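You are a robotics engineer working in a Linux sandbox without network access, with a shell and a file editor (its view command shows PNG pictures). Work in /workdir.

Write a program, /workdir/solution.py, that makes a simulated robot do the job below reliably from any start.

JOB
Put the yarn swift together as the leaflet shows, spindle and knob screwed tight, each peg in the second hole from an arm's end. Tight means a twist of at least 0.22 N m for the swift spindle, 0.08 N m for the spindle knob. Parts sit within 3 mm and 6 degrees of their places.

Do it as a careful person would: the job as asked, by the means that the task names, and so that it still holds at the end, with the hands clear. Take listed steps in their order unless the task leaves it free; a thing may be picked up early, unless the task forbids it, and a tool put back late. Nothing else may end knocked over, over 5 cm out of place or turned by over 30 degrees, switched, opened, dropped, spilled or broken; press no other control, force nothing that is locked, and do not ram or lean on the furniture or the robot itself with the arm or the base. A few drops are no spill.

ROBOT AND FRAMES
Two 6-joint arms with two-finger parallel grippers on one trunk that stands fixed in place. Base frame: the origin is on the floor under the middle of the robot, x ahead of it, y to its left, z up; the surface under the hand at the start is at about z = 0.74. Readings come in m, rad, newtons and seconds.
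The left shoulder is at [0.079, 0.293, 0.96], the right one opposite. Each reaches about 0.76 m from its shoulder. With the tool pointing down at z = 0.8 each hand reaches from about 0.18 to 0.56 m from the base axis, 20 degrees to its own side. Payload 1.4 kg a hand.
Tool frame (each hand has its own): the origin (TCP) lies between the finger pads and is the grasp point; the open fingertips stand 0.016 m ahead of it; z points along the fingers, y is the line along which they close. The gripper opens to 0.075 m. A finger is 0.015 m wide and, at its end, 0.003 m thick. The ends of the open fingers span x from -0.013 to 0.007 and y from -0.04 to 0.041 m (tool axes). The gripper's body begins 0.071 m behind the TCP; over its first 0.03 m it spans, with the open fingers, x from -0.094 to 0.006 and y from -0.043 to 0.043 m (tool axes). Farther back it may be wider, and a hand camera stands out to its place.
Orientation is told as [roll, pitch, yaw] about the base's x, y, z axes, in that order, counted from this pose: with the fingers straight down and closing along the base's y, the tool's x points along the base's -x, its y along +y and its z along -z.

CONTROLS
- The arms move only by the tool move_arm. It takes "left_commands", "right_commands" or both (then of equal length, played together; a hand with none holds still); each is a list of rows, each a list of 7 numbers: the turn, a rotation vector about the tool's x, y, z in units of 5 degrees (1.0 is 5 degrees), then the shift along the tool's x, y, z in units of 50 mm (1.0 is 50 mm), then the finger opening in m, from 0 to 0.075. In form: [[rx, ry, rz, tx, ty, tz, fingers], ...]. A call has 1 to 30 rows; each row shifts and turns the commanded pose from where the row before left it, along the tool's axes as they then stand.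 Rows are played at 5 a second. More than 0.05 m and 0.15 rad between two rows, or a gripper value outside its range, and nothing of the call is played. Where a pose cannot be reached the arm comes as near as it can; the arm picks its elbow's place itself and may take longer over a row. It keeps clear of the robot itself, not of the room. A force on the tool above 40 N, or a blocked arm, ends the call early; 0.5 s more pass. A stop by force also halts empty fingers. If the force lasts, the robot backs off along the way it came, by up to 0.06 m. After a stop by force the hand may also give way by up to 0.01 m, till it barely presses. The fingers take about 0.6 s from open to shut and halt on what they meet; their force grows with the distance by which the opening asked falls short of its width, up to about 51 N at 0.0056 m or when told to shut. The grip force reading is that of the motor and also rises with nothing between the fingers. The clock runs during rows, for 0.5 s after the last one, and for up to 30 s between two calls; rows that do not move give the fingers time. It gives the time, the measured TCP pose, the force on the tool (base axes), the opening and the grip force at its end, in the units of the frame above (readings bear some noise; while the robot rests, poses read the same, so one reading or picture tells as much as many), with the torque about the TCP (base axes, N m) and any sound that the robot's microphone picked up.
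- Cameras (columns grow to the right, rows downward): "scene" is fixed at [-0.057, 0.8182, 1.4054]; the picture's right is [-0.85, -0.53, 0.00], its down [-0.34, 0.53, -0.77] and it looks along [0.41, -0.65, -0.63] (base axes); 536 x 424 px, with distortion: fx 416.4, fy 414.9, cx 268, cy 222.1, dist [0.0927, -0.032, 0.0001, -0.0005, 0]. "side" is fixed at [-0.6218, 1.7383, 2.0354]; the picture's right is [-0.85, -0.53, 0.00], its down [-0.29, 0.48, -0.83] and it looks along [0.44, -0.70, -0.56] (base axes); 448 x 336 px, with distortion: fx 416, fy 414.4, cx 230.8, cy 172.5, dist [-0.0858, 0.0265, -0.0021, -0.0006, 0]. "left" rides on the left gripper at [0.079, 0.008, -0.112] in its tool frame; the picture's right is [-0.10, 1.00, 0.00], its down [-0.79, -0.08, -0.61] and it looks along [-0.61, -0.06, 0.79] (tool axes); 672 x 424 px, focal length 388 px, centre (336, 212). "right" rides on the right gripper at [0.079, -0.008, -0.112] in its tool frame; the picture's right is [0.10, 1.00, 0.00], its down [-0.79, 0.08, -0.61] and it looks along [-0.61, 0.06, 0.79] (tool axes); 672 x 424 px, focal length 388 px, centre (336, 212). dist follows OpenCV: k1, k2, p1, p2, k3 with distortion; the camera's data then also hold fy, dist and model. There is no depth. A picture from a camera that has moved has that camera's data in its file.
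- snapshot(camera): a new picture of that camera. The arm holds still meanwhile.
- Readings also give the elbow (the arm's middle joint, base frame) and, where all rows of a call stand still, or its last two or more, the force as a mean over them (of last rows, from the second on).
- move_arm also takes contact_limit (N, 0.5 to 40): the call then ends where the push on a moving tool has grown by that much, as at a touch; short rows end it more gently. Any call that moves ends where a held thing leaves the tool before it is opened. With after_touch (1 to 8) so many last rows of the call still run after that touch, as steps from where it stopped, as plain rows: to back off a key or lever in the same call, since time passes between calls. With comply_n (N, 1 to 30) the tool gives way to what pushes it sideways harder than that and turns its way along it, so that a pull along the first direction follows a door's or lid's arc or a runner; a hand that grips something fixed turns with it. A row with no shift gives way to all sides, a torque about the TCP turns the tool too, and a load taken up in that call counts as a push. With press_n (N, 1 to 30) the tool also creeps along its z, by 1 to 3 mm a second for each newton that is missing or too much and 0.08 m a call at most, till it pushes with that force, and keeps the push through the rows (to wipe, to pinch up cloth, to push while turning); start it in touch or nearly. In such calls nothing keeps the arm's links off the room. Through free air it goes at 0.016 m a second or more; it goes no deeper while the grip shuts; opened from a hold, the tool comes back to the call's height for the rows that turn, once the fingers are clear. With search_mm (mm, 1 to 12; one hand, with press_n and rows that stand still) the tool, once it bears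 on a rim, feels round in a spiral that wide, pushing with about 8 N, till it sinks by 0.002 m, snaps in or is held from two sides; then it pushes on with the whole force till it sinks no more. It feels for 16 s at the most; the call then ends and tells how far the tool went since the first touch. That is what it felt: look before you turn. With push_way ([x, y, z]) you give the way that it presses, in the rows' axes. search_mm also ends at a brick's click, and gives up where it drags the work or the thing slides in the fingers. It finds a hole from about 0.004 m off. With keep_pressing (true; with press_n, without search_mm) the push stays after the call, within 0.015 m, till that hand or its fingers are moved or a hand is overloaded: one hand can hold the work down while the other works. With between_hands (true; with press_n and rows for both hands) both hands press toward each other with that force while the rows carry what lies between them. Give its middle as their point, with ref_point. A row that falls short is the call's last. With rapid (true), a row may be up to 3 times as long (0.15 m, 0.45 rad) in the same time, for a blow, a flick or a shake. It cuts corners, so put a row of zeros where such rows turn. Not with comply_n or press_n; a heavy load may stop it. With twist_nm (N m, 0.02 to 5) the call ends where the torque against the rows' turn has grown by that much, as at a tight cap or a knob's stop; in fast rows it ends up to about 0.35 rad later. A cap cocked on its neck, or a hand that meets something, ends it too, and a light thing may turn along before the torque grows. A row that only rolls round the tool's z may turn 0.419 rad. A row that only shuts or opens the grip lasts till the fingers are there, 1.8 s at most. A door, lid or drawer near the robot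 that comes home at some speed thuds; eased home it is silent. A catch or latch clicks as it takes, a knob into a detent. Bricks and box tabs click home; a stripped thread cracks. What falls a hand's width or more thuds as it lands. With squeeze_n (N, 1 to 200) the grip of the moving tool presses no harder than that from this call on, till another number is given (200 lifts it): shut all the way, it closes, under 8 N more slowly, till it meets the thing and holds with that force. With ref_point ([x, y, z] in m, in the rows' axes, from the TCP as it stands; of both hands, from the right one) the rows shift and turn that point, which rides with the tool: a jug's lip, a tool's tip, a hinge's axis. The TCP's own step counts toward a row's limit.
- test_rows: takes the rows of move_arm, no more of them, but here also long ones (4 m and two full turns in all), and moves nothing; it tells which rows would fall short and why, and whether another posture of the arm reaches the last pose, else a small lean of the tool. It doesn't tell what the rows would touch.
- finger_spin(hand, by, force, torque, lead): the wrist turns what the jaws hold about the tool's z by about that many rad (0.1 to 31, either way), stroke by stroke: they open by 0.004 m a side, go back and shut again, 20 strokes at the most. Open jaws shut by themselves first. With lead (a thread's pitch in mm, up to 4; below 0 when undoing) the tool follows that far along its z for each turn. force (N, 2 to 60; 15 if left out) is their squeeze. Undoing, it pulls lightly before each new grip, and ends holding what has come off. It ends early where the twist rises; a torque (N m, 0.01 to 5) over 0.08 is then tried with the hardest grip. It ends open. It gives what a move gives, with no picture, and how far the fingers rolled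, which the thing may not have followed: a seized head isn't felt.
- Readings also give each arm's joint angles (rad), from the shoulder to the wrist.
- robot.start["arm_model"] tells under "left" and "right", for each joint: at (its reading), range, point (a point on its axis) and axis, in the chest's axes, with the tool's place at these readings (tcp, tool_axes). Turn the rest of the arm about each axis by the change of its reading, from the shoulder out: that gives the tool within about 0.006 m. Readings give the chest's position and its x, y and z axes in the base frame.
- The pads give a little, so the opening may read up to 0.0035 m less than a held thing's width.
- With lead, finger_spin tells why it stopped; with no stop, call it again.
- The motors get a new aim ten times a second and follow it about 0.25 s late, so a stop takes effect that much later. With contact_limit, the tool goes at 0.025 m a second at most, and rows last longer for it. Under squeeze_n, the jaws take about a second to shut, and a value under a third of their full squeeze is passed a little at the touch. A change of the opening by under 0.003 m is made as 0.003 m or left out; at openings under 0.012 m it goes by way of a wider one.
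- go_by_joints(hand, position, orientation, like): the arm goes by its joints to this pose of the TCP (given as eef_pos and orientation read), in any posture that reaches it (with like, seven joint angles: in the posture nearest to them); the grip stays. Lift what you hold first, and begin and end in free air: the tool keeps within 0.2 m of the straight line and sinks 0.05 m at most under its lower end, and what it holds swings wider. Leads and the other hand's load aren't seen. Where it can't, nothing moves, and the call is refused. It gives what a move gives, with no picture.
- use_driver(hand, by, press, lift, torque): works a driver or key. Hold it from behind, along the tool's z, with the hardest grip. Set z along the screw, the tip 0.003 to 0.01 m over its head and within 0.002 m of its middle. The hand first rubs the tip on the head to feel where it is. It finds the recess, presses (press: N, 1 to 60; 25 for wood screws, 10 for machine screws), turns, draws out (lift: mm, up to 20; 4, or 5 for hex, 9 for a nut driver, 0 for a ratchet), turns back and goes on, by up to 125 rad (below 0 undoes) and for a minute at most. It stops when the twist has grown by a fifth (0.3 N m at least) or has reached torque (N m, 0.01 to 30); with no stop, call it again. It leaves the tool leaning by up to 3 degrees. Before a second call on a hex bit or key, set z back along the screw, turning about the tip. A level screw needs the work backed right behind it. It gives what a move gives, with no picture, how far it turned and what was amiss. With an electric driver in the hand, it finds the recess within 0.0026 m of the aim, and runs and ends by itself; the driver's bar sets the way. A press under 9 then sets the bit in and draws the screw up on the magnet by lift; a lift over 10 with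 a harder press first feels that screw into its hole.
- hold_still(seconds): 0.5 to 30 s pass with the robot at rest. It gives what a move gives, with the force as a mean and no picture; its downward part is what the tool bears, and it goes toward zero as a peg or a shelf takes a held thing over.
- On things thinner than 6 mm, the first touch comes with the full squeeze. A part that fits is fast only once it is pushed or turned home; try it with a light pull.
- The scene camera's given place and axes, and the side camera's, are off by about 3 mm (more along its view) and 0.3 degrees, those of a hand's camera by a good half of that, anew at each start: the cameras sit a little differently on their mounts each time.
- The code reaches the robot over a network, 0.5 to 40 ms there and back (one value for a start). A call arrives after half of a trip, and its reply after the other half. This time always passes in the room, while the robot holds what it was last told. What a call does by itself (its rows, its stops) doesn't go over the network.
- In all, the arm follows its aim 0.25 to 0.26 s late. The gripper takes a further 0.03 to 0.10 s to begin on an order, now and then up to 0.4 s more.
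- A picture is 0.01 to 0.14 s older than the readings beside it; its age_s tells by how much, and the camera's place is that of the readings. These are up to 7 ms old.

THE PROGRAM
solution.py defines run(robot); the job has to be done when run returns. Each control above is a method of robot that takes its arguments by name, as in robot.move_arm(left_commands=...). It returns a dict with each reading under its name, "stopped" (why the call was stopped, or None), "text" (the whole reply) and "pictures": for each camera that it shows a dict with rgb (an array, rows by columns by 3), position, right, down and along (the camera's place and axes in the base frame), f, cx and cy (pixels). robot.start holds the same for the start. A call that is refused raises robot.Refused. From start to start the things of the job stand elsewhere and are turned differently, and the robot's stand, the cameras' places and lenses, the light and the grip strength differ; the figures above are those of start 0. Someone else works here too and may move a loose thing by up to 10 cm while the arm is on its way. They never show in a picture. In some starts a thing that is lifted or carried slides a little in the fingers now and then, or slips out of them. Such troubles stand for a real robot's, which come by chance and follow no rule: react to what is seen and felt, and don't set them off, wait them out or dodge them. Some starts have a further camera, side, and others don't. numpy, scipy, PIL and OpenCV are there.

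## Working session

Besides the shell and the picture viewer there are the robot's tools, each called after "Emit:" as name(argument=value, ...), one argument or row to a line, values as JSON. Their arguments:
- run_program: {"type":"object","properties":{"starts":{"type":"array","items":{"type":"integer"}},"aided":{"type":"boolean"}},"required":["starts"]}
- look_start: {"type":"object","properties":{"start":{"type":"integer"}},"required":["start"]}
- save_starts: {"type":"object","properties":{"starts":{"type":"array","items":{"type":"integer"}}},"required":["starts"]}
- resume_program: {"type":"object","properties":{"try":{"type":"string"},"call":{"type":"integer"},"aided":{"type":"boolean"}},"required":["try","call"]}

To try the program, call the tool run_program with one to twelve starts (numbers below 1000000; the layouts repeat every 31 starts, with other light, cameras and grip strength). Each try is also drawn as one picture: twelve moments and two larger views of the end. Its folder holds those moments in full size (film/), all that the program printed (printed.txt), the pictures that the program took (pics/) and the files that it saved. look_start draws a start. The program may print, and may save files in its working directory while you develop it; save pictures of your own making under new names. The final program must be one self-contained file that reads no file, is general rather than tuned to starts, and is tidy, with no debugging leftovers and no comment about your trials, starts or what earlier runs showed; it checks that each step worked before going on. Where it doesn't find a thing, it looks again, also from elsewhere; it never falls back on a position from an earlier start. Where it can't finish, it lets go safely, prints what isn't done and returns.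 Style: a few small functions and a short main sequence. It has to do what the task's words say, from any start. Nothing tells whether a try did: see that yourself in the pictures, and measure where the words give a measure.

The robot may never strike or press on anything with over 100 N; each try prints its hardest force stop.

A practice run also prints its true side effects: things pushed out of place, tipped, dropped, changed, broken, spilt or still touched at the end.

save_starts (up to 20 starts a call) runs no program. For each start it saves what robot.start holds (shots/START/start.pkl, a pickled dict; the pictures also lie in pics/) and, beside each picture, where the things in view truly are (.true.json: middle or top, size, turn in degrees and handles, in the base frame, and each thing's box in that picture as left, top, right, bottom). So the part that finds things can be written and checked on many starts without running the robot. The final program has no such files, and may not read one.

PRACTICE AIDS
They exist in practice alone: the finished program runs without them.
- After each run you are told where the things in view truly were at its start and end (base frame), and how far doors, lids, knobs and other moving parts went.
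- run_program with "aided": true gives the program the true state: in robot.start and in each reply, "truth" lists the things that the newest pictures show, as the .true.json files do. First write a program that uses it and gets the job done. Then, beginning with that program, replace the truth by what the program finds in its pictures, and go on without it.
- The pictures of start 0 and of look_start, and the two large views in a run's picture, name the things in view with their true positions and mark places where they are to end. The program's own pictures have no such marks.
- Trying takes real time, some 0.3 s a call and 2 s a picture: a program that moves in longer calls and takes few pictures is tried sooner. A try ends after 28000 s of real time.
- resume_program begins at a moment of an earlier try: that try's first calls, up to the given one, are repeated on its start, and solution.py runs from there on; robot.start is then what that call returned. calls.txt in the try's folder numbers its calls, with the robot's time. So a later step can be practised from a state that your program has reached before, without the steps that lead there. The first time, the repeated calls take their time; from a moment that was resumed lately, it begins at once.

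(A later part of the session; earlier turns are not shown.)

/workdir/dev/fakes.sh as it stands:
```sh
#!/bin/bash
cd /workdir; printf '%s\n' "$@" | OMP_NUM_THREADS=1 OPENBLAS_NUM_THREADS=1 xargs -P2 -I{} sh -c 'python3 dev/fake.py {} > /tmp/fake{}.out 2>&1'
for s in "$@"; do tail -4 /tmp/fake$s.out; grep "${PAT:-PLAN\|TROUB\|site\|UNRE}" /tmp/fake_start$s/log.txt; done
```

```bash
cd /workdir; cat src/j_fit.py src/k_main.py
```

```text
# ---------------------------------------------------------------- fitting parts

class Joint(NamedTuple):
    """Where a part goes on its base."""
    base: Thing
    seat: np.ndarray
    entry: float  # how far above its seat the part begins to engage
    mouth: float = 0.0  # where on the part's axis that happens
    male: bool = False
    rest: float = 0.0  # how far above its seat it stays until it is screwed down


def height(thing, joint):
    return (inv(joint.base.T @ joint.seat) @ thing.T)[2, 3]


def sits(thing, joint):
    x, y, z = (inv(joint.seat) @ thing.local)[:3, 3]
    return thing.carrier is joint.base and np.hypot(x, y) < 0.01 and z < joint.rest + (0.006 if thing.name == "peg" else 0.003)


class Fit:
    """The held part over its seat. Places are in mm from where it begins to engage, leans in degrees, pushes in N."""

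    def __init__(self, bench, hand, joint):
        self.bench, self.hand, self.thing, self.joint = bench, hand, hand.held, joint
        goal = best_variant(bench, hand, raised(joint.base.T @ joint.seat, joint.rest), joint.entry + 0.02)
        self.seat = inv(joint.base.T) @ raised(goal, -joint.rest)
        tool = goal @ inv(self.thing.local)
        ahead = unit(np.cross(tool[:3, 1], Z))
        ahead *= -1 if is_bar(self.thing) and ahead @ (tool - goal)[:3, 3] < -0.01 else 1
        self.axes = np.column_stack([ahead, np.cross(Z, ahead), Z])
        self.pitch, self.level, self.tip = np.arctan2(-tool[2, 0], -tool[2, 2]), None, None

    def part(self, place, lean=(0, 0), yaw=0):
        T = moved(self.joint.base.T @ self.seat, self.axes @ place / 1000 + Z * self.joint.entry)
        return moved(T, turn=self.axes @ np.radians([-lean[1], lean[0], yaw]), about=apply(T, Z * self.joint.mouth))

    def tool(self, *where):
        return self.part(*where) @ inv(self.thing.local)

    @property
    def place(self):
        return (apply(self.thing.T, Z * self.joint.mouth) - apply(self.part((0, 0, 0)), Z * self.joint.mouth)) @ self.axes * 1000

    def play(self, *steps):
        """Each step is a place, then a lean, a push and a yaw if there are any."""
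        def command(place, lean=(0, 0), push=(0, 0, 0), yaw=0):
            return self.hand.pushing(self.tool(place, lean, yaw), self.axes @ push, apply(self.part(place), Z * self.joint.mouth))
        self.hand.play([command(*step) for step in steps])

    @property
    def sunk(self):
        """How far the part is above the level at which it was felt to rest, by the arm's readings alone; else as it is seen."""
        if self.level is None:
            return self.place[2]
        now, then = (apply(self.hand.arm.true(read), self.tip)[2] for read in (self.hand.arm.read, self.level))
        return (now - then) * 1000

    def look(self, shaken=0.0):
        """Look again, as the base may have moved. The arms tip when a peg presses on them."""
        self.bench.shake(self.joint.base, shaken)
        if self.thing.name == "peg":
            self.bench.belief.loosen(self.joint.base, ROCK * shaken)
        must_see(self.bench, self.hand, self.joint.base)

    def hover(self, aside=0):
        """Bring the part over its place, first to one side if it would hide that."""
        travel(self.bench, self.hand, self.tool((0, -aside, 16)))
        self.look(1)
        self.hand.trim()
        self.hand.go(self.tool((0, 0, 12)), self.tool((0, 0, 7)))
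        self.look()
        self.hand.trim()

    def back_off(self, *where):
        self.hand.go(raised(self.hand.T, 0.01 - self.place[2] / 1000), self.tool(*where), stride=0.012)

    def peck(self, u, v, gain, depths=(-2, -1)):
        """Lift the part well clear and set it down lightly. Coming down the same way each time, it errs alike, which is learnt."""
        hand, yaw = self.hand, 3 * is_bar(self.thing)
        self.play(*[[(u, v, h), (0, 0), (0, 0, 0), yaw * max(h - 6, 0) / 10] for h in (16, 16, 10, 6, 3, 0, *depths[:-1])],
                  [(u, v, depths[-1]), (0, 0), (0, 0, -2)])
        error = gap(hand.T, self.tool((u, v, self.place[2])))
        P('>> peck', self.thing.name, np.round([u, v], 1), self.place.round(1), np.degrees(error[3:] @ self.axes).round(1))  #D
        hand.lag = np.clip(hand.lag + gain * error * [1, 1, 0, 0.5, 0.5, 1], -MOST_LAG, MOST_LAG)

    def rests(self):
        """Take in that the part rests on its base's face. This corrects its range, which the camera judges poorly."""
        thing, belief, error = self.thing, self.bench.belief, self.place[2] / 1000
        sight = unit(thing.local[:3, 3] - self.hand.camera.local[:3, 3])
        belief.loosen(thing, [np.r_[sight * min(abs(error), 0.006), 0, 0, 0]])
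        belief.observe(thing, self.joint.base, raised(thing.T, -error), np.diag([0, 0, 0.0003 ** -2, 0, 0, 0]))

    def feel(self):
        """Touch down beside the hole, to find the level of its mouth."""
        for _ in range(4):
            self.peck(0, 6, 0.8)
            self.look(1)
            error = self.place[2]
            P('>> feel', self.place.round(1))  #D
            self.level, self.tip = self.hand.arm.read, apply(self.thing.local, Z * self.joint.mouth)
            self.bench.shake(self.joint.base, abs(error) / 4)
            self.rests()
            if error > -2.5:
                return
        raise Trouble(f"the {self.thing.name} finds nothing to rest on")

    def push_home(self):
        """Press the part down in growing steps, rocking it, and stirring it where it sticks. True if it is well in."""
        depth, stuck = (self.joint.rest - self.joint.entry) * 1000, False
        for step in (4, 8, 16, 16, 16, 16, 16):
            (u, v, top), sunk = self.place, self.sunk
            end = max(top - step, depth)
            stir = [[(u, v, top), (0, 0), (-3 * np.cos(a), 3 * np.sin(a), -1.5)] for a in np.arange(9) * np.pi / 4]
            press = [[(u, v, h), (np.cos(2 * k), np.sin(2 * k)), (0, 0, -0.7)]
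                     for k, h in enumerate(np.linspace(top, end, int(abs(top - end) / 4) + 2))]
            self.play(*[[(u, v, top + 2)], *stir] * int(stuck), *press, [(u, v, end), (0, 0), (0, 0, -3)], [(u, v, end)])
            self.look(1)
            P('>> home', self.place.round(1), round(depth, 1), round(self.sunk, 1))  #D
            stuck = self.sunk > sunk - 1.2
            if norm(self.place[:2]) > 6 or stuck and self.sunk > -2.5:
                return False
            if max(self.place[2], self.sunk) < min(depth + 3, depth / 2):
                return True
        return max(self.place[2], self.sunk) < -7 and self.thing.name != "upper arm"


class Chances:
    """Where the hole may be, about the place where it is seen, after the tries so far."""

    def __init__(self, fit):
        self.spots = np.dstack(np.meshgrid(*[np.arange(-24, 25) / 4] * 2, indexing="ij"))
        offsets = (self.spots - [GRIPS[fit.thing.name].aim, 0]) / [1.7 + 3 * max(fit.pitch, 0) * (fit.thing.name != "peg"), 1.3]
        self.chance = (1 + (offsets ** 2).sum(2)) ** -3

    def best(self):
        return self.spots[np.unravel_index(cv2.GaussianBlur(self.chance, (0, 0), 3).argmax(), self.chance.shape)]

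    def missed(self, place):
        self.chance *= 1 - 0.8 * np.exp(-((self.spots - place[:2]) ** 2).sum(2) ** 2)


def cross_lap(bench, hand, joint):
    """Lay the held foot into the other's notch: tilted, so that first one pair of walls and then the other find each other."""
    fit = Fit(bench, hand, joint)
    travel(bench, hand, fit.tool((4, -26, 17), (7, 0)))
    for attempt in range(4):
        fit.look(2 * (attempt > 0))
        hand.trim()
        hand.go(fit.tool((4, -12, 8), (7, 0)))
        fit.look()
        hand.trim()
        fit.play([(4, -12, 3), (7, 0)], [(4, -12, -2.5), (7, 0)], [(2, -12, -2.5), (7, 0)], [(0, -12, -2.5), (7, 0), (-1, 0, 0)],
                 [(0, -12, -5), (4, 3), (-1, 0, -0.5)], [(0, -12, -8), (1, 6), (-1, 0, -1)], [(0, -11, -11), (0, 10), (-0.5, 0, -1)],
                 [(0, -10, -12), (0, 11), (0, 0, -1)])
        P('>> lap1', fit.place.round(1))  #D
        if fit.place[2] < -5:
            fit.play([(0, -5, -13), (0, 11), (0, 0.7, -1)], [(0, 0, -14), (0, 11), (0, 1.4, -1)], [(0, 0, -14.5), (0, 11), (0, 2, -1)],
                     [(0, 0, -16), (0, 7), (0, 2, -1.5)], [(0, 0, -17), (0, 3), (0, 2, -2)], [(0, 0, -19), (0, 0), (0, 1.5, -3)],
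                     [(0, 0, -21), (0, 0), (0, 0, -5)], [(0, 0, -21), (0, 0), (0, 0, -1)])
            bench.shake(joint.base, 5)
            if fit.place[2] < -15:
                bench.belief.pin(fit.thing, joint.base, fit.seat, [0.0007, 0.0007, 1, 1, 1, 0.01])
            bench.look(hand)
            P('>> lap2', fit.place.round(1))  #D
            if height(fit.thing, joint) < 0.003:
                return
        fit.back_off((4, -26, 17), (7, 0))
    raise Trouble("the feet do not go into each other")


def plug(bench, hand, joint):
    """Put the held part's tenon into its hole, or its hole on the pin. Each try goes where the hole is then likeliest to be."""
    fit = Fit(bench, hand, joint)
    chances = Chances(fit)
    for _ in range(4):
        fit.hover(aside=25 * (not joint.male))
        fit.feel()
        for _ in range(10):
            fit.peck(*chances.best(), 0.5)
            fit.look(0.5)
            P('>>   then', fit.place.round(1), round(fit.sunk, 1))  #D
            if abs(fit.sunk) < 0.5:
                fit.rests()
            chances.missed(fit.place)
            if min(fit.sunk, fit.place[2] + 1.8) < -0.5 and norm(fit.place[:2]) < 4.5 and fit.push_home():
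                return
        fit.back_off((0, 0, 16))
    empty(bench, hand)
    raise Trouble(f"the {fit.thing.name} does not go in")


def stick_in(bench, hand, joint):
    """Put the held peg into its hole. After a miss the arms swing back level and may have spun, so they are looked at anew."""
    fit = Fit(bench, hand, joint)
    chances, arms = Chances(fit), [bench.parts["lower arm"], bench.parts["upper arm"]]
    fit.hover()
    for _ in range(20):
        before_touch = [arm.local for arm in arms]
        fit.peck(*chances.best(), 0.6, depths=(-3, -6, -8))
        fit.look(2)
        P('>>   then', fit.place.round(1))  #D
        if fit.place[2] < -1.5 and norm(fit.place[:2]) < 4.5 and fit.push_home():
            return
        if abs(fit.place[2]) < 4:
            fit.rests()
        chances.missed(fit.place)
        hand.go(raised(hand.T, 0.024))
        for arm, local in zip(arms, before_touch):
            arm.local = moved(local, turn=Z * gap(local, arm.local)[5])
        fit.look(1)
        P('>>   top', fit.place.round(1))  #D
    raise Trouble("the peg does not go in")


# ---------------------------------------------------------------- screwing

LEAD = 0.00125 / (2 * np.pi)


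class Screwing:
    """A hand that turns a part clockwise on its thread. Angles count from where a stroke begins."""

    def __init__(self, bench, hand, thing, joint, hold):
        self.bench, self.hand, self.thing, self.joint, self.width = bench, hand, thing, joint, GRIPS[thing.name].width
        runs = clockwise_runs(cost(hand, variants(thing, thing.T) @ hold, obstacles(bench, thing), self.width + 0.016))
        self.start, self.span = TURNS[runs.argmax()], TURNS[max(runs.max() - 1, 0)]
        self.hold = pose(R=rot(Z * self.start)) @ hold

    @property
    def angle(self):
        return wrap(heading((self.thing.T @ self.hold)[:3, 1]) - heading(self.hand.T[:3, 1]) - 2) + 2

    def path(self, end, press):
        poses = [self.thing.T @ pose(R=rot(-Z * angle)) @ self.hold
                 for angle in np.linspace(self.angle, end, int(abs(end - self.angle) / 0.39) + 2)]
        return [self.hand.pushing(T, -Z * press, self.thing.p) for T in poses]

    def turn(self, end, press):
        """Turn on to that angle while pressing down. Gives the twist that is left at the end."""
        hand, thing, start = self.hand, self.thing, self.angle
        hand.lag = np.zeros(6)
        hand.play(self.path(end, press)[not hand.grip:], grip=0.0 if hand.grip else None, rapid=True)
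        if abs(hand.opening - self.width) > 0.004:
            raise Trouble(f"the fingers have lost the {thing.name}")
        thing.local = raised(thing.local, -np.clip(LEAD * (self.angle - start), 0, max(height(thing, self.joint), 0)))
        return hand.reply[hand.name + "_ft_torque"][2]

    def release(self):
        self.hand.play(self.path(self.angle + 0.02, 0)[1:])
        self.bench.belief.loosen(self.thing.chain[-1], SLIDE * [1, 1, 1, 1, 1, 3])
        self.bench.belief.loosen(self.thing, [0.0001, 0.0001, 0.0002, 0.002, 0.002, 0])

    def back(self):
        """Let go, turn back to where the strokes begin, and look."""
        self.release()
        self.hand.play(self.path(0, 0)[1:], grip=self.width + 0.014, rapid=True)
        must_see(self.bench, self.hand, self.thing)
        NOTE(self.bench, 'turned', self.thing, self.joint.base.T @ self.joint.seat)  #D

    def tighten(self, torque):
        """Long strokes bring the part near its seat. Then it is felt for; pressing keeps the feet from turning along.

        Late in a stroke the fingers may bind, so the twist counts only soon after a fresh grip.
        """
        resisted, aim, tight = 0, self.angle, False
        for _ in range(200):
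            if tight or aim + (0.04 if resisted else 0.14) > self.span + 0.02:
                self.back()
                resisted, aim = min(resisted, 3), 0
            step = 0.04 if resisted else np.clip((height(self.thing, self.joint) - 0.0013) / LEAD, 0.14, max(self.span - aim, 0.14))
            aim += step
            twist = self.turn(aim, min(4 + 4 * resisted, 14) if self.joint.male else 3)
            P('>> twist', round(aim, 2), round(self.angle, 2), twist, '%.1f' % (height(self.thing, self.joint) * 1000), self.hand.force, self.hand.arm.read[2, 3])  #D
            tight = resisted and twist > torque * (1 if resisted < 8 else 0.75)
            if tight and aim < 0.6:
                return
            resisted = resisted + 1 if twist > 0.12 else max(min(resisted, 3) - 1, 0)
        raise Trouble(f"the {self.thing.name} does not get tight")


def screw(bench, thing, joint, torque):
    """Screw a part that sits on its thread till it resists with that torque."""
    locate(bench, thing)
    ways = [Way(0, pitch, 0, GRIPS[thing.name].width) for pitch in (0, 0.15)]
    options = [(Screwing(bench, hand, thing, joint, inv(thing.T) @ grasp(thing, way)), way) for way in ways for hand in bench.hands]
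    screwing, way = max(options, key=lambda option: option[0].span - option[1].pitch)
    hand = screwing.hand
    P('>> screw', hand.name, way.pitch, screwing.span)  #D
    reach_for(bench, hand, thing, way._replace(yaw=screwing.start))
    screwing.tighten(torque)
    screwing.release()
    hand.fingers(way.opening)
    withdraw(bench, hand)
    NOTE(bench, 'tight', thing, joint.base.T @ joint.seat)  #D
    if abs(height(thing, joint)) > 0.003:
        raise Trouble(f"the {thing.name} is tight, but not on its seat")
    bench.belief.put(thing, joint.seat, RATTLE * [1, 1, 1, 1, 1, 0], joint.base)


def seat(bench, hand, joint):
    """The held part is on its base: it rides on that from now on."""
    thing, hand.held = hand.held, None
    local, above = inv(joint.base.T) @ thing.T, max(height(thing, joint) - joint.rest, 0)
    T = min(variants(thing, joint.seat), key=lambda T: norm(gap(T, local)[3:])) if is_bar(thing) else joint.seat
    spins = thing.name == "lower arm"
    spread = [0.0003, 0.0003, 0.0015 + above / 2, 0.01, 0.01, 0.03 if spins else 0.005 * is_bar(thing)]
    bench.belief.put(thing, moved(T, Z * (joint.rest + above / 3), Z * gap(T, local)[5] * spins), spread, joint.base)


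def mount(bench, thing, joint, fit=plug):
    """Fetch a part, fit it, and see that it sits."""
    locate(bench, joint.base)
    bench.site = bench.parts["lower foot"].T
    hand = fetch(bench, thing, joint.base.T @ raised(joint.seat, joint.rest), joint.entry + 0.02)
    fit(bench, hand, joint)
    seat(bench, hand, joint)
    if thing.name == "knob":
        screwing = Screwing(bench, hand, thing, joint, inv(thing.T) @ hand.T)
        screwing.turn(screwing.span, 3)
        screwing.release()
    hand.fingers(hand.opening + 0.014)
    bench.shake(joint.base, 2)
    if not withdraw(bench, hand).get(thing) or not sits(thing, joint):
        verify(bench, thing)
    NOTE(bench, 'left', thing, joint.base.T @ joint.seat)  #D
    if not sits(thing, joint):
        raise Trouble(f"the {thing.name} does not sit as it should")


# ---------------------------------------------------------------- the arms and their pegs

def turn_arms(bench, angle, within):
    """Swing the mounted arms round by that angle, guiding one of them between the half-open fingers."""
    lower, spindle = bench.parts["lower arm"], bench.parts["spindle"]
    goal = heading(lower.local[:3, 0]) + angle
    for _ in range(5):
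        angle = wrap(goal - heading(lower.local[:3, 0]))
        if abs(angle) < within:
            return
        turns = np.linspace(0, angle, int(abs(angle) / 0.1) + 2)
        riders = [thing for thing in bench.things if lower in thing.chain]
        fixed, best = obstacles(bench, *riders), (-np.inf,)
        for arm in filter(is_bar, riders):
            for value, hand, way in pickups([hand for hand in bench.hands if not hand.held], arm, obstacles(bench, arm)):
                if abs(way.offset) > 0.06 and not way.lean:
                    poses = np.array([moved(grasp(arm, way), turn=Z * turn, about=spindle.p) for turn in turns])
                    count = np.argmin(np.r_[cost(hand, poses, fixed, way.opening) < 3, False])
                    best = max(best, (12 * count / len(turns) - value, count, arm, hand, way), key=lambda option: option[0])
        if np.isinf(best[0]) or best[1] < 2:
            break
        _, count, arm, hand, way = best
        P('>> turn', round(angle, 2), round(turns[count - 1], 2), arm.name, hand.name, np.round(way, 2))  #D
        reach_for(bench, hand, arm, way)
        hand.fingers(way.width + 0.003)
        start, local = grasp(arm, way), lower.local
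        arc = [moved(start, turn=Z * turn, about=spindle.p) for turn in turns[1:count]]
        hand.go(*arc)
        hand.settle(arc[-1], 0.002)
        lower.local = moved(local, turn=Z * gap(start, hand.T)[5])
        bench.shake(lower, 2)
        hand.fingers(way.opening)
        withdraw(bench, hand)
        NOTE(bench, 'turned', lower, bench.parts['upper foot'].T)  #D
    for hand in bench.hands:
        empty(bench, hand)
    raise Trouble("the arms can't be turned")


def free_holes(bench, holes):
    """The holes that have no peg yet. A peg that was lost and is found standing in one of them counts."""
    for thing in [bench.parts["lower arm"], *bench.pegs]:
        locate(bench, thing)
    for peg, hole in itertools.product(bench.pegs, holes):
        if peg.carrier is None and not lies(peg) and norm(peg.p - (hole.base.T @ hole.seat)[:3, 3]) < 0.012:
            bench.belief.put(peg, hole.seat, 4 * RATTLE, hole.base)
    return [hole for hole in holes if not any(sits(peg, hole) for peg in bench.pegs)]


def set_peg(bench, holes, number):
    """Put the next peg in. If the free holes are hard to reach, first turn the arms."""
    lower, free = bench.parts["lower arm"], free_holes(bench, holes)
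    if len(holes) - len(free) >= number:
        return
    pegs = [hand.held for hand in bench.hands if hand.held]
    pegs = pegs or [peg for peg in bench.pegs if not any(sits(peg, hole) for hole in holes)]
    plans, local = [], lower.local
    options = {peg: pickups(bench.hands, peg, obstacles(bench, peg)) for peg in pegs}
    for angle, extra in ((0, 0), (np.pi, 2.5), (np.pi / 2, 3.5), (-np.pi / 2, 3.5), (0.8, 4), (-0.8, 4)):
        lower.local = moved(local, turn=Z * angle)
        for peg in pegs if not plans or min(plans)[0] > extra + 2 else ():
            relief = obstacles(bench, peg)
            for hole in free:
                if peg.carrier in bench.hands:
                    total = delivery(peg.carrier, peg, inv(peg.local), hole.base.T @ hole.seat, 0.03, relief).min()
                else:
                    total = plan_move(options[peg], peg, hole.base.T @ hole.seat, 0.03, relief)[0]
                plans.append((min(total, 99) + extra, len(plans), angle, peg, hole))
    lower.local = local
    _, _, angle, peg, hole = min(plans)
    P('>> peg', round(min(plans)[0], 1), angle)  #D
    turn_arms(bench, angle, 0.12)
    mount(bench, peg, hole, stick_in)


def square_up(bench, holes):
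    """Look at the whole swift, and bring the arms over the feet as the leaflet shows them."""
    lower = bench.parts["lower arm"]
    for _ in range(6):
        seen = look_at(bench, lower.p)
        for peg in bench.pegs:
            if seen.get(peg) is False:
                verify(bench, peg)
        angle = wrap(heading(bench.parts["upper foot"].T[:3, 0]) - heading(lower.T[:3, 0]), np.pi)
        P('>> square', round(angle, 3), {t.name: s for t, s in seen.items()})  #D
        if free_holes(bench, holes):
            set_peg(bench, holes, len(holes))
        elif abs(angle) < 0.07:
            return
        else:
            turn_arms(bench, angle, 0.05)
    raise Trouble("the arms are not over the feet")


# ---------------------------------------------------------------- the job

def recover(bench):
    """After a trouble: lift the hands off whatever they touch, and look for what was missed or dropped."""
    for hand in bench.hands:
        if hand.held and hand.opening < 0.003:
            bench.forget(hand.held)
            hand.held = None
        if hand.p[2] < TABLE + 0.18:
            hand.lag = np.zeros(6)
            with contextlib.suppress(Trouble):
                if not hand.held:
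                    hand.fingers(hand.opening + 0.014)
                lift(hand, 0.04)
    missed, bench.missed = bench.missed, None
    if missed:
        verify(bench, missed)


def persist(bench, step, *details):
    """Do a step, and after a trouble do it again."""
    for attempt in range(7):
        try:
            if attempt:
                recover(bench)
            return step(bench, *details)
        except (Trouble, bench.robot.Refused) as trouble:
            print(f"{trouble}; trying again")
            P('TROUBLE', step.__name__, trouble); checkpoint(bench, 'trouble_%d' % bench.robot.n)  #D
    raise Trouble("it failed too often")


def steps(bench):
    """The leaflet's steps: what each one is for, how it is done, and with what."""
    _, _, lower_arm, upper_arm, lower_foot, upper_foot, knob, ring, spindle = bench.parts.values()
    crosswise = rot(Z * np.pi / 2)
    in_foot = Joint(upper_foot, pose(Z * 0.0375), 0.0195, -0.045, male=True, rest=0.0075)
    on_top = Joint(spindle, pose(Z * 0.0452), 0.0113, -0.0115, rest=0.0072)
    holes = [Joint(arm, pose([x, 0, 0.043]), 0.014, -0.049, male=True) for arm in (lower_arm, upper_arm) for x in (-0.14, 0.14)]
    return [("laying the lower foot", lay_foot),
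            ("crossing the feet", mount, upper_foot, Joint(lower_foot, pose(R=crosswise), 0.021), cross_lap),
            ("setting the spindle in", mount, spindle, in_foot),
            ("tightening the spindle", screw, spindle, in_foot, 0.42),
            ("putting the ring on", mount, ring, Joint(spindle, pose(Z * 0.0117), 0.0383, -0.005)),
            ("putting the lower arm on", mount, lower_arm, Joint(spindle, pose(Z * 0.0247), 0.0283, -0.008)),
            ("putting the upper arm on", mount, upper_arm, Joint(lower_arm, pose(R=crosswise), 0.0203)),
            ("putting the knob on", mount, knob, on_top),
            ("tightening the knob", screw, knob, on_top, 0.22),
            *[(f"setting peg {number}", set_peg, holes, number) for number in range(1, 5)],
            ("squaring the arms up", square_up, holes)]


def stow(bench):
    for hand in bench.hands:
        empty(bench, hand)
    for hand in bench.hands:
        park(bench, hand)


def run(robot):
    robot = Rob(robot)  #D
    bench, to_do = Bench(robot), [("finding the parts",)]
    try:
        persist(bench, survey)
        versus(bench); checkpoint(bench, 'survey')  #D
        to_do = steps(bench)
        while to_do:
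            persist(bench, *to_do[0][1:])
            checkpoint(bench, 'step%d' % (15 - len(to_do)))  #D
            del to_do[0]
        print("The yarn swift is together.")
    except Trouble:
        print("Not done: " + ", ".join(step[0] for step in to_do))
    try:
        persist(bench, stow)
    except Trouble:
        print("The hands could not be put away.")
```

```bash
cd /workdir; cat src/i_steps.py
```

```text
# ---------------------------------------------------------------- looking round

LOOKOUTS = [np.array([x, y, TABLE]) for x in (0.27, 0.42, 0.57) for y in (-0.3, -0.05, 0.2, 0.45)]


def obstacles(bench, *but):
    return Relief([thing for thing in bench.things + [bench.stand] if thing not in but])


def park(bench, hand):
    aside = pose([0.17, 0.56 * hand.sign, 0.95], tool_at(1.15 * hand.sign, 0.1))
    if norm(hand.p - aside[:3, 3]) > 0.08:
        hand.lag = np.zeros(6)
        hand.play(route(hand, aside, obstacles(bench, hand.held)))


def travel(bench, hand, T):
    """Bring the tool to T, after getting the other hand out of the way."""
    park(bench, bench.hands[hand is bench.hands[0]])
    hand.lag = np.zeros(6)
    hand.play(route(hand, T, obstacles(bench, hand.held)))


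def look_at(bench, point):
    """Look at the point from above, if possible with an empty hand, and search that picture for whatever is lost."""
    best = (np.inf, None, None)
    for hand in bench.hands:
        sight = apply(hand.camera.local, 0.33 * unit([0, -0.22, 1]))
        poses = np.array([pose(point - R @ sight, R) for R in itertools.starmap(tool_at, itertools.product(TURNS, (-0.15, 0, 0.2)))])
        relief = obstacles(bench, hand.held)
        total = cost(hand, poses, relief, OPEN) + 0.3 * np.abs(hand.joints(poses) - hand.joints(hand.T)).max(1)
        if hand.held:
            total += 5 + relief.crowding(poses @ hand.held.local, hand.held.shape.skin)
        if total.min() < best[0]:
            best = (total.min(), hand, poses[total.argmin()])
    _, hand, T = best
    if hand is None:
        return {}
    if not hand.held:
        hand.grip = OPEN
    travel(bench, hand, T)
    seen = bench.look(hand)
    bench.search()
    return seen


def locate(bench, thing):
    """If the thing is lost, look for it: first where it was last, then all over the table."""
    thing = thing.chain[-1]
    if thing not in bench.lost:
        return
    last = np.r_[thing.p[:2], TABLE]
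    points = sorted(LOOKOUTS, key=lambda point: norm(point - last))
    for point in [last] * bool(thing.p[2]) + points + [point + [0.06, 0.11, 0] for point in points]:
        look_at(bench, point)
        if thing not in bench.lost:
            return
    raise Trouble(f"the {thing.name} is nowhere to be seen")


def tell_apart(bench, kind, *shapes):
    """The two feet differ only in the side that their notch is on, and so do the two arms."""
    lower, upper = bench.parts["lower " + kind], bench.parts["upper " + kind]
    margin = 0
    for thing, sign in ((lower, 1), (upper, -1)) * 2:
        if abs(margin) < 12:
            look_at(bench, thing.p + 0.03 * RANDOM.normal(size=3) * [1, 1, 0] * (margin != 0))
            doubt = 2 * bench.belief.doubt(thing, bench.view.camera) + LEEWAY
            fits = [bench.view.fit(Thing(kind, shape, thing.T), bench.around(thing), doubt) for shape in shapes]
            margin += sign * sum(k * found.count * (found.met - 0.5) for k, found in zip((1, -1), fits) if all(fits))
            P('>> twins', kind, round(margin), [f and (round(f.met, 2), f.count) for f in fits])  #D
    for thing, name, shape in zip((lower, upper) if margin > 0 else (upper, lower), ("lower ", "upper "), shapes):
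        thing.name, thing.shape = name + kind, shape
        bench.parts[thing.name] = thing


def survey(bench):
    """Find everything: large things in the scene picture, the rest with the hands' cameras."""
    picture = bench.robot.start["pictures"]["scene"]
    scene = View(picture, bench.belief.enter(Thing("camera", local=stated_pose(picture)), [0.004] * 3 + [0.005] * 3))
    for thing in list(bench.lost):
        if thing.shape.radius > 0.1:
            bench.find(scene, thing)
    for hand in bench.hands:
        bench.look(hand)
        bench.search()
    for name in ("block", "spindle"):
        bench.forget(bench.parts[name])
        locate(bench, bench.parts[name])
    for thing in bench.parts.values():
        locate(bench, thing)
    tell_apart(bench, "foot", LOWER_FOOT, UPPER_FOOT)
    tell_apart(bench, "arm", LOWER_ARM, UPPER_ARM)


def vouched(seen, thing):
    """Whether anything was seen of the thing and of all that stands with it."""
    return any(seen[other] for other in seen if other.chain[-1] is thing.chain[-1])


def must_see(bench, hand, thing):
    """Look, and make sure that the thing is where it should be."""
    seen = bench.look(hand)
    if seen.get(thing) is False and (thing.name == "peg" or not vouched(seen, thing)):
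        bench.missed = thing if thing.name == "peg" else thing.chain[-1]
        raise Trouble(f"the {thing.name} is not where it was")


def verify(bench, thing):
    """Have a good look at a thing that was missed. What is gone from there is lost, till it is found again."""
    seen = look_at(bench, thing.p) or {thing: False}
    near = [other for other in seen if seen[other] is False and norm(other.p - thing.p) < 0.1]
    for gone in {other.chain[-1] for other in near if not vouched(seen, other)}:
        bench.forget(gone)
    if thing in near and thing.carrier and vouched(seen, thing):
        bench.forget(thing)
    bench.search()


# ---------------------------------------------------------------- taking parts and setting them down

def reach_for(bench, hand, thing, way):
    """Put the open fingers round the thing."""
    hand.grip = way.opening
    travel(bench, hand, before(grasp(thing, way)))
    must_see(bench, hand, thing)
    hand.settle(raised(grasp(thing, way), 0.028), 0.003)
    hand.trim()
    hand.go(raised(grasp(thing, way), 0.005), stride=0.012)
    must_see(bench, hand, thing)
    hand.settle(grasp(thing, way), 0.001, tries=2)


def close_on(bench, hand, thing, width):
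    """Shut the fingers, which centres the thing between them and turns it flat against them."""
    hand.fingers(0)
    if abs(hand.opening - width) > 0.004:
        bench.shake(thing, 3)
        raise Trouble(f"the fingers have not closed on the {thing.name}")
    local = inv(hand.T) @ thing.T
    if is_bar(thing):
        local = moved(local, turn=swing(local[:3, 1], Y * np.sign(local[1, 1])))
    else:
        local = moved(local, turn=swing(local[:3, 2], unit(local[:3, 2] * [1, 0, 1])))
    ahead = np.r_[unit(np.cross(hand.T[:3, 1], Z)) @ hand.T[:3, :3], 0, 0, 0]
    spread = np.vstack([np.diag([0.0007, 0.0007, 0.0007, 0.008, 0.02, 0.008]), 0.0015 * ahead])
    bench.belief.put(thing, moved(local, -Y * local[1, 3]), spread, hand)
    hand.held = thing


def lift(hand, height):
    """Straight up at first, then on to that height as near to straight as the arm can."""
    top = within_reach(hand, hand.reading(moved(hand.T, Z * height + (overhang(hand.held) if hand.held else 0))))
    start = raised(hand.arm.read, min(height, 0.02))
    hand.play(line(hand.arm.read, start, 0.012) + line(start, top, 0.015))


def take(bench, hand, thing, way):
    hand.mishaps.append(grasp(thing, way))
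    reach_for(bench, hand, thing, way)
    close_on(bench, hand, thing, way.width)
    lift(hand, 0.035)
    hand.mishaps.pop()
    bench.look(hand)


def let_go(bench, hand, carrier=None):
    thing, hand.held = hand.held, None
    hand.fingers(hand.opening + 0.014)
    bench.belief.hand_over(thing, carrier)
    bench.belief.loosen(thing, [0.001] * 3 + [0.01] * 3)


def withdraw(bench, hand):
    lift(hand, 0.045)
    return bench.look(hand)


def best_variant(bench, hand, goal, rise):
    thing = hand.held
    costs = delivery(hand, thing, inv(thing.local), goal, rise, obstacles(bench, thing))
    if np.isinf(costs.min()):
        raise Trouble(f"the {thing.name} can't be brought to its place as it is held")
    return variants(thing, goal)[costs.argmin()]


def set_down(bench, hand, goal):
    """Put the held thing on the table."""
    thing = hand.held
    goal = best_variant(bench, hand, goal, 0.02)
    travel(bench, hand, raised(goal, 0.02) @ inv(thing.local))
    bench.look(hand)
    hand.trim()
    hand.go(raised(goal, -0.002) @ inv(thing.local), stride=0.007)
    let_go(bench, hand)
    bench.belief.put(thing, levelled(thing.T, rest_for(thing)), play(thing) * [3, 3, 2, 30 if lies(thing) else 1, 30 if lies(thing) else 1, 3])
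    if withdraw(bench, hand).get(thing) is False:
        verify(bench, thing)


# ---------------------------------------------------------------- where to build, and where parts wait

# Half sizes of the rectangles about the site, along the lower foot and across it, that a waiting part has to keep out of.
FEET = [(0.16, 0.045), (0.055, 0.16)]
KEEP_OUT = {"lower foot": [], "upper foot": FEET[:1], "spindle": FEET, "ring": FEET, "lower arm": FEET, "peg": [(0.25, 0.25)],
            "upper arm": FEET + [(0.05, 0.225)], "knob": [(0.24, 0.055), (0.055, 0.24), (0.1, 0.1)]}
CROSS = np.array([(a, b, -0.01) for k in np.linspace(-0.145, 0.145, 15) for w in (-0.03, 0.03) for a, b in ((k, w), (w, k))])
SWEEP = np.array([(r * np.cos(a), r * np.sin(a), 0.052) for r in (0.17, 0.204) for a in np.arange(0, 2 * np.pi, 0.08)])


def in_the_way(thing, poses):
    """For each of these poses in the site's frame, whether the thing would hinder the work from there."""
    points = np.abs(spread_out(poses, thing.shape.skin)[..., :2])
    return sum(((points < half).all(2).any(1) for half in KEEP_OUT[thing.name]), np.zeros(len(poses), bool))


def choose_site(bench):
    """A place for the lower foot: near both arms, with room for the swift to spin, and with few parts to clear away."""
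    foot, loose = bench.parts["lower foot"], [thing for thing in bench.parts.values() if thing.name in KEEP_OUT]
    sites = np.array([levelled(foot.T, rest_for(foot))] + [
        pose((x, y, 0), rot(Z * yaw)) @ rest_for(foot)
        for x, y, yaw in itertools.product(np.arange(0.33, 0.48, 0.0125), np.arange(0.04, 0.36, 0.02), TURNS[:12])])
    relief, places = obstacles(bench, *loose), sites[:, :2, 3]
    total = relief.crowding(sites, SWEEP) + relief.crowding(sites, CROSS) + 50 * ~bench.on_table(sites, CROSS)
    total += 100 * np.maximum(np.linalg.norm(places - shoulder(1)[:2], axis=1) - 0.4, 0)
    total += 25 * np.maximum(np.linalg.norm(places - shoulder(-1)[:2], axis=1) - 0.58, 0)
    total += sum((3 if is_bar(thing) else 2) * in_the_way(thing, np.linalg.inv(sites) @ thing.T) for thing in loose)
    total[0] -= 1.5
    P('>> site', total.min().round(1), total.argmin(), places[total.argmin()], round(np.degrees(heading(sites[total.argmin(), :3, 0]))))  #D
    return sites[total.argmin()]


def rest_for(thing):
    return KINDS[thing.name].rests[thing.name == "spindle"]


def rests(bench, thing, relief, count):
    """Some free places on the table where the thing can wait."""
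    places = RANDOM.uniform([0.24, -0.35, -np.pi], [0.6, 0.6, np.pi], (4000, 3))
    poses = np.array([pose((x, y, 0), rot(Z * yaw)) @ rest_for(thing) for x, y, yaw in places])
    poses = poses[bench.on_table(poses, 1.1 * thing.shape.skin[::3]) & ~in_the_way(thing, inv(bench.site) @ poses)]
    crowding = relief.crowding(poses, thing.shape.skin)
    return poses[np.argsort(crowding, kind="stable")[:min(count, (crowding < 0.5).sum())]]


def plan_relay(bench, thing, goal, rise):
    """The cheapest move to a free place from which the thing can go to the goal, if one is given: cost, hand, way, place."""
    relief, best = obstacles(bench, thing), (np.inf, None, None, None)
    options = pickups(bench.hands, thing, relief)
    for rest in rests(bench, thing, relief, 60) if options else ():
        total, hand, way = plan_move(options, thing, rest, 0.02, relief)
        if total < best[0]:
            there = Thing(thing.name, thing.shape, rest)
            onward = pickups(bench.hands, there, relief)
            total += plan_move(onward, there, rest if goal is None else goal, rise, relief)[0]
            best = min(best, (total, hand, way, rest), key=lambda plan: plan[0])
    P('PLAN relay', thing.name, '%.1f' % best[0], best[1] and (best[1].name, np.round(best[2], 3), best[3][:2, 3]))  #D
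    return best


def put_aside(bench, thing, goal=None, rise=0.02, limit=np.inf):
    """Move the thing to a better place, if that can be done for less than the limit."""
    total, hand, way, rest = plan_relay(bench, thing, goal, rise)
    if total < limit:
        take(bench, hand, thing, way)
        set_down(bench, hand, rest)
    return total < limit


def empty(bench, hand):
    """Set down whatever the hand holds, at the easiest free place. If it can't lie there, put it down a little higher, or on end."""
    thing = hand.held
    if thing is None:
        return
    relief = obstacles(bench, thing)
    places = rests(bench, thing, relief, 100)
    on_end = [pose((*place[:2, 3], TABLE - thing.shape.skin[:, 2].min())) for place in places if not is_bar(thing)]
    for goals in (places, [raised(place, 0.008) for place in places], on_end):
        costs = [delivery(hand, thing, inv(thing.local), goal, 0.02, relief).min() for goal in goals]
        if np.isfinite(costs).any():
            return set_down(bench, hand, goals[np.argmin(costs)])
    raise Trouble(f"there is no place to set the {thing.name} down")


def fetch(bench, thing, goal, rise):
    """Take the thing up so that it can go to the goal; if no one grasp does that well, move it to a better place first."""
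    for hand in bench.hands:
        if hand.held is thing and np.isfinite(delivery(hand, thing, inv(thing.local), goal, rise, obstacles(bench, thing)).min()):
            return hand
        empty(bench, hand)
    for relays in range(3):
        locate(bench, thing)
        relief = obstacles(bench, thing)
        total, hand, way = plan_move(pickups(bench.hands, thing, relief), thing, goal, rise, relief)
        P('PLAN', thing.name, '%.1f' % total, hand and hand.name, way and np.round(way, 3))  #D
        stays = thing.name in ("peg", "spindle") and not lies(thing)
        if total < 6 + 3 * relays or stays and hand or not put_aside(bench, thing, goal, rise, total - 1.5):
            break
    else:
        hand = None
    if hand is None:
        if bench.parts["lower arm"].carrier is bench.parts["spindle"]:
            turn_arms(bench, 0.8, 0.2)
        raise Trouble(f"the {thing.name} can't be brought to its place")
    take(bench, hand, thing, way)
    return hand


def lay_foot(bench):
    """Clear a site, and lay the lower foot there."""
    foot = bench.parts["lower foot"]
    for thing in bench.parts.values():
        locate(bench, thing)
    bench.site = choose_site(bench)
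    for thing in sorted(bench.parts.values(), key=lambda thing: thing.shape.radius):
        if thing.name in KEEP_OUT and in_the_way(thing, inv(bench.site)[None] @ thing.T)[0] and not put_aside(bench, thing):
            raise Trouble(f"the {thing.name} can't be cleared away")
    if norm(gap(foot.T, bench.site)) > 0.01:
        set_down(bench, fetch(bench, foot, bench.site, 0.02), bench.site)
    locate(bench, foot)
    if norm(foot.p - bench.site[:3, 3]) > 0.015:
        raise Trouble("the lower foot is not at its site")
```

```bash
cd /workdir; cat dev/x.sh; cat dev/build.sh; cat dev/multi.sh; grep -n "PLAN spindle" runs/025_start*/log.txt runs/024_start*/log.txt 2>/dev/null | head -40; ls runs/025_start1 | head -30
```

```text
#!/bin/bash
# usage: dev/x.sh <<'E' ... E : runs a snippet after all sources + helpers
cd /workdir; f=$(mktemp /tmp/xXXXX.py); cat src/[a-y]_*.py dev/dv.py - > $f; OMP_NUM_THREADS=1 OPENBLAS_NUM_THREADS=1 python3 $f "$@"
#!/bin/bash
# usage: dev/build.sh files... : dev build of solution.py
cd /workdir; cat src/[a-y]_*.py dev/dv.py dev/hooks.py "$@" > solution.py; python3 -m py_compile solution.py
#!/bin/bash
# usage: dev/multi.sh RUN "start:look start:look ..." scale cols [crop l t r b] : overlays -> m.png ; RAW=1
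cd /workdir; dev/x.sh "$@" <<'F'
ims=[]
for k in sys.argv[2].split():
    s,ii=k.split(':'); ii=[int(i) for i in ii.split(',')]
    for i,l in zip(ii,get_looks('%s_start%s'%(sys.argv[1],s),ii)): ims.append(overlay(l,float(sys.argv[3]),'%s:%d'%(s,i),sys.argv[5:9],os.environ.get('RAW')))
mont(ims,'m.png',int(sys.argv[4]))
F
runs/025_start1/log.txt:104:PLAN spindle inf None None
runs/025_start1/log.txt:122:PLAN spindle 4.2 left [ 0.   -0.7  -0.01  0.03  0.  ]
runs/025_start10/log.txt:80:PLAN spindle 5.1 left [ 3.14  0.6  -0.01  0.03  0.4 ]
runs/025_start10/log.txt:93:PLAN spindle 7.2 left [3.14 0.3  0.03 0.01 0.4 ]
runs/025_start10/log.txt:112:PLAN spindle 3.5 left [ 3.14  0.7  -0.01  0.03  0.  ]
runs/025_start11/log.txt:100:PLAN spindle 6.4 right [ 3.14  0.9   0.03  0.01 -0.2 ]
runs/025_start112/log.txt:110:PLAN spindle inf None None
runs/025_start112/log.txt:128:PLAN spindle 3.1 left [ 3.14  0.8  -0.01  0.03  0.  ]
runs/025_start12/log.txt:139:PLAN spindle 6.2 right [3.14 0.7  0.03 0.01 0.  ]
runs/025_start12/log.txt:150:PLAN spindle 7.0 right [ 3.14  0.7   0.03  0.01 -0.2 ]
runs/025_start12/log.txt:168:PLAN spindle 2.9 left [ 3.14  0.9  -0.01  0.03  0.  ]
runs/025_start13/log.txt:103:PLAN spindle 4.1 left [ 3.14  0.6  -0.01  0.03 -0.2 ]
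runs/025_start18/log.txt:132:PLAN spindle 3.8 left [ 3.14  0.7  -0.01  0.03  0.  ]
runs/025_start20/log.txt:92:PLAN spindle inf None None
runs/025_start20/log.txt:113:PLAN spindle 3.2 left [ 3.14  0.7  -0.01  0.03  0.  ]
runs/025_start27/log.txt:118:PLAN spindle 4.5 left [ 3.14  0.7  -0.01  0.03 -0.4 ]
runs/025_start3/log.txt:83:PLAN spindle 3.2 left [ 3.14  0.7  -0.01  0.03  0.  ]
runs/025_start5/log.txt:80:PLAN spindle 2.4 left [0.26 0.6  0.   0.03 0.  ]
runs/025_start7/log.txt:82:PLAN spindle inf None None
runs/025_start7/log.txt:101:PLAN spindle 3.4 left [ 3.14  0.8  -0.01  0.03  0.  ]
runs/024_start0/log.txt:110:PLAN spindle 2.8 left [4.71 0.15 0.   0.03 0.  ]
runs/024_start1/log.txt:99:PLAN spindle inf None None
runs/024_start1/log.txt:117:PLAN spindle 3.3 left [ 0.   -0.7  -0.01  0.03  0.  ]
runs/024_start10/log.txt:81:PLAN spindle 5.1 left [ 3.14  0.6  -0.01  0.03  0.4 ]
runs/024_start10/log.txt:933:PLAN spindle 1.2 left [6.02 0.15 0.   0.03 0.  ]
runs/024_start112/log.txt:102:PLAN spindle inf None None
runs/024_start112/log.txt:120:PLAN spindle 3.0 right [ 0.   -0.7  -0.01  0.03  0.  ]
runs/024_start12/log.txt:130:PLAN spindle 57.1 right [ 0.   -0.5   0.03  0.01  0.  ]
runs/024_start12/log.txt:141:PLAN spindle 7.2 right [ 3.14  0.6   0.03  0.01 -0.2 ]
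runs/024_start12/log.txt:159:PLAN spindle 3.0 left [ 0.   -0.7  -0.01  0.03  0.  ]
runs/024_start14/log.txt:142:PLAN spindle 6.2 right [ 0.   -0.6   0.03  0.01  0.2 ]
runs/024_start16/log.txt:113:PLAN spindle 3.7 left [ 3.14  0.9  -0.01  0.03  0.2 ]
runs/024_start17/log.txt:83:PLAN spindle 2.9 left [5.5  0.3  0.   0.03 0.  ]
runs/024_start17/log.txt:103:PLAN spindle 3.3 left [ 3.14  0.7  -0.01  0.03  0.  ]
runs/024_start2/log.txt:92:PLAN spindle 2.8 left [ 3.14  0.7  -0.01  0.03  0.  ]
runs/024_start4/log.txt:83:PLAN spindle 4.5 left [ 3.14  0.9  -0.01  0.03 -0.4 ]
runs/024_start7/log.txt:83:PLAN spindle inf None None
runs/024_start7/log.txt:101:PLAN spindle 3.0 left [ 3.14  0.8  -0.01  0.03  0.  ]
runs/024_start9/log.txt:109:PLAN spindle 6.9 left [ 0.   -0.5  -0.01  0.03 -0.4 ]
runs/024_start9/log.txt:126:PLAN spindle 3.1 left [ 0.   -0.7  -0.01  0.03  0.  ]
calls.txt
cp_step1.pkl
cp_step10.pkl
cp_step11.pkl
cp_step2.pkl
cp_step3.pkl
cp_step4.pkl
cp_step5.pkl
cp_step6.pkl
cp_step7.pkl
cp_step8.pkl
cp_step9.pkl
cp_survey.pkl
cp_trouble_663.pkl
cp_trouble_750.pkl
cp_trouble_752.pkl
cp_trouble_754.pkl
cp_trouble_756.pkl
cp_trouble_758.pkl
cp_trouble_760.pkl
cp_trouble_762.pkl
cp_trouble_764.pkl
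cp_trouble_766.pkl
cp_trouble_768.pkl
cp_trouble_770.pkl
cp_trouble_772.pkl
cp_trouble_774.pkl
film
film.png
log.txt
```

```bash
cd /workdir; PAT='PLAN spindle\|PLAN relay spindle\|TROUB\|UNRE' dev/fakes.sh 1 19 25 27 2>&1 | cut -c1-200
```

```text
The yarn swift is together.
1 robot 608 s, cpu 30 s
PLAN spindle inf None None
PLAN relay spindle 5.7 ('left', array([ 0.  ,  0.5 , -0.01,  0.03,  0.  ]), array([0.49, 0.31]))
PLAN spindle 4.2 left [ 0.   -0.7  -0.01  0.03  0.  ]
The yarn swift is together.
19 robot 633 s, cpu 35 s
PLAN spindle inf None None
PLAN relay spindle 8.8 ('left', array([ 0.  ,  0.6 ,  0.03,  0.01, -0.4 ]), array([ 0.39, -0.09]))
PLAN spindle 3.9 right [ 0.   -0.7  -0.01  0.03  0.  ]
The yarn swift is together.
25 robot 644 s, cpu 38 s
PLAN spindle inf None None
PLAN relay spindle 7.0 ('right', array([ 0.  ,  0.5 , -0.01,  0.03, -0.2 ]), array([0.41, 0.06]))
PLAN spindle 4.7 left [ 0.   -0.7  -0.01  0.03  0.  ]
The yarn swift is together.
27 robot 612 s, cpu 29 s
PLAN spindle 8.2 left [ 3.14  0.4   0.03  0.01 -0.2 ]
PLAN relay spindle 6.1 ('right', array([ 3.14,  0.4 , -0.01,  0.03,  0.  ]), array([ 0.34, -0.27]))
PLAN spindle 4.1 right [ 0.   -0.7  -0.01  0.03  0.  ]
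```

```bash
cd /workdir; for r in 024_start1 024_start112 024_start12 024_start9 024_start14 025_start1 025_start11 025_start3 025_start7 025_start12; do echo "$r: $(grep 'PLAN spindle' runs/$r/log.txt | tail -1 | cut -c1-70) pecks $(grep -c '>> peck spindle' runs/$r/log.txt)"; done; sed -n 122,160p runs/025_start1/log.txt | cut -c1-170
```

```text
024_start1: PLAN spindle 3.3 left [ 0.   -0.7  -0.01  0.03  0.  ] pecks 66
024_start112: PLAN spindle 3.0 right [ 0.   -0.7  -0.01  0.03  0.  ] pecks 231
024_start12: PLAN spindle 3.0 left [ 0.   -0.7  -0.01  0.03  0.  ] pecks 13
024_start9: PLAN spindle 3.1 left [ 0.   -0.7  -0.01  0.03  0.  ] pecks 9
024_start14: PLAN spindle 6.2 right [ 0.   -0.6   0.03  0.01  0.2 ] pecks 5
025_start1: PLAN spindle 4.2 left [ 0.   -0.7  -0.01  0.03  0.  ] pecks 18
025_start11: PLAN spindle 6.4 right [ 3.14  0.9   0.03  0.01 -0.2 ] pecks 4
025_start3: PLAN spindle 3.2 left [ 3.14  0.7  -0.01  0.03  0.  ] pecks 5
025_start7: PLAN spindle 3.4 left [ 3.14  0.8  -0.01  0.03  0.  ] pecks 3
025_start12: PLAN spindle 2.9 left [ 3.14  0.9  -0.01  0.03  0.  ] pecks 3
PLAN spindle 4.2 left [ 0.   -0.7  -0.01  0.03  0.  ]
   #86 158.8s l 14r  [0.4838, 0.3202, 0.8098] F [-1.9, -0.2, 1.2] M [-0.02, 0.02, -0.01] g 0.0539 0 
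 look 31 left spindle(-0,1,-0|0.1) Lfoot
   #88 160.0s l 2r  [0.4839, 0.3068, 0.7893] F [1.9, 0.7, -0.7] M [0.02, 0.02, -0.04] g 0.0539 0 
   #89 160.9s l 2r  [0.4795, 0.3041, 0.765] F [-0.9, 0.7, 0.8] M [-0.03, 0.0, -0.05] g 0.0539 0 
 look 32 left spindle(0,-2,-0|0.4) Lfoot
   #91 161.8s l 1r  [0.4832, 0.3033, 0.7631] F [-0.5, -0.2, 0.8] M [0.01, -0.02, 0.0] g 0.0539 0 
   #92 163.1s l 1r  [0.4841, 0.3037, 0.7622] F [-0.9, -0.2, 0.7] M [0.01, 0.01, -0.01] g 0.0330 54 
   #93 164.5s l 4r  [0.4855, 0.3039, 0.791] F [-1.1, 0.1, -1.0] M [0.01, -0.04, -0.01] g 0.0330 54 
 look 33 left Lfoot spindle
   #95 171.9s l 30r  [0.4148, 0.1764, 0.8144] F [1.0, 0.5, -0.2] M [0.01, 0.04, 0.01] g 0.0330 55 
   #96 174.8s l 12r  [0.3972, 0.1268, 0.815] F [-0.1, 0.0, 0.3] M [0.04, 0.03, -0.01] g 0.0330 54 
 look 34 left Ufoot(-1,2,1|1.0) Lfoot! block(-3,-1,-2|0.3) Uarm spindle knob peg peg! peg peg ring. Lfoot! peg!
   #98 177.3s l 2r  [0.3946, 0.125, 0.8078] F [-0.9, 0.5, -0.3] M [0.05, 0.01, 0.02] g 0.0330 54 
 look 35 left Ufoot block(1,1,0|0.1) Lfoot! Uarm spindle knob peg peg peg peg ring. Lfoot!
   #100 180.7s l 8r  [0.3995, 0.1263, 0.8009] F [-0.5, 1.2, 5.4] M [0.06, 0.02, 0.01] g 0.0330 54 
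>> peck spindle [0 6] [ 0.7  4.9 -0. ] [-0.2  0.3  0.3]
 look 36 left Ufoot(-0,2,-0|0.2) Lfoot! block(1,0,-1|0.1) Uarm spindle knob peg peg peg peg ring. Lfoot!
>> feel [2.2 4.9 0.2]
   #102 184.4s l 8r  [0.3937, 0.1276, 0.8009] F [-0.5, -0.1, 1.6] M [-0.03, -0.02, -0.02] g 0.0330 54 
>> peck spindle [0. 0.] [ 1.2 -1.1  0.1] [0.2 0.3 0.1]
 look 37 left Ufoot Lfoot block Uarm spindle knob peg peg peg peg ring.
>>   then [ 0.9 -0.6  0. ] 0.1
   #104 187.5s l 8r  [0.3939, 0.1272, 0.8008] F [-0.5, -0.3, 2.1] M [-0.02, 0.03, -0.01] g 0.0330 54 
>> peck spindle [-0.8  0. ] [ 1.3 -0.5 -0.1] [0.2 0.2 0.1]
 look 38 left Ufoot Lfoot block Uarm spindle knob peg peg peg peg ring.
>>   then [ 1.1 -0.4 -0.1] -0.0
   #106 190.7s l 8r  [0.3941, 0.1292, 0.8009] F [-1.0, 0.6, 3.8] M [0.04, -0.03, -0.02] g 0.0330 54 
>> peck spindle [-0.8  0. ] [-0.8  0.   0. ] [-0.1  0.4 -0. ]
 look 39 left Ufoot Lfoot block(1,1,0|0.0) Uarm spindle knob peg peg peg peg ring.
>>   then [ 0.2 -1.1  0.1] 0.1
   #108 194.0s l 8r  [0.3949, 0.1302, 0.8009] F [0.0, -0.6, 2.2] M [-0.01, 0.01, -0.02] g 0.0329 54 
>> peck spindle [-1.  0.] [-0.8 -0.4  0. ] [-0.   0.4  0.3]
 look 40 left Ufoot Lfoot! block Uarm spindle knob peg peg peg peg ring. Lfoot!
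>>   then [-0.5 -0.2  0.1] 0.1
   #110 197.5s l 8r  [0.3961, 0.1313, 0.801] F [0.4, 0.1, 2.4] M [0.01, 0.0, 0.01] g 0.0329 54 
>> peck spindle [-2.  0.] [-1.5  1.1  0.1] [-0.1  0.4 -0. ]
 look 41 left Ufoot Lfoot block Uarm spindle knob peg peg peg peg ring.
>>   then [-1.5  1.   0. ] 0.2
```

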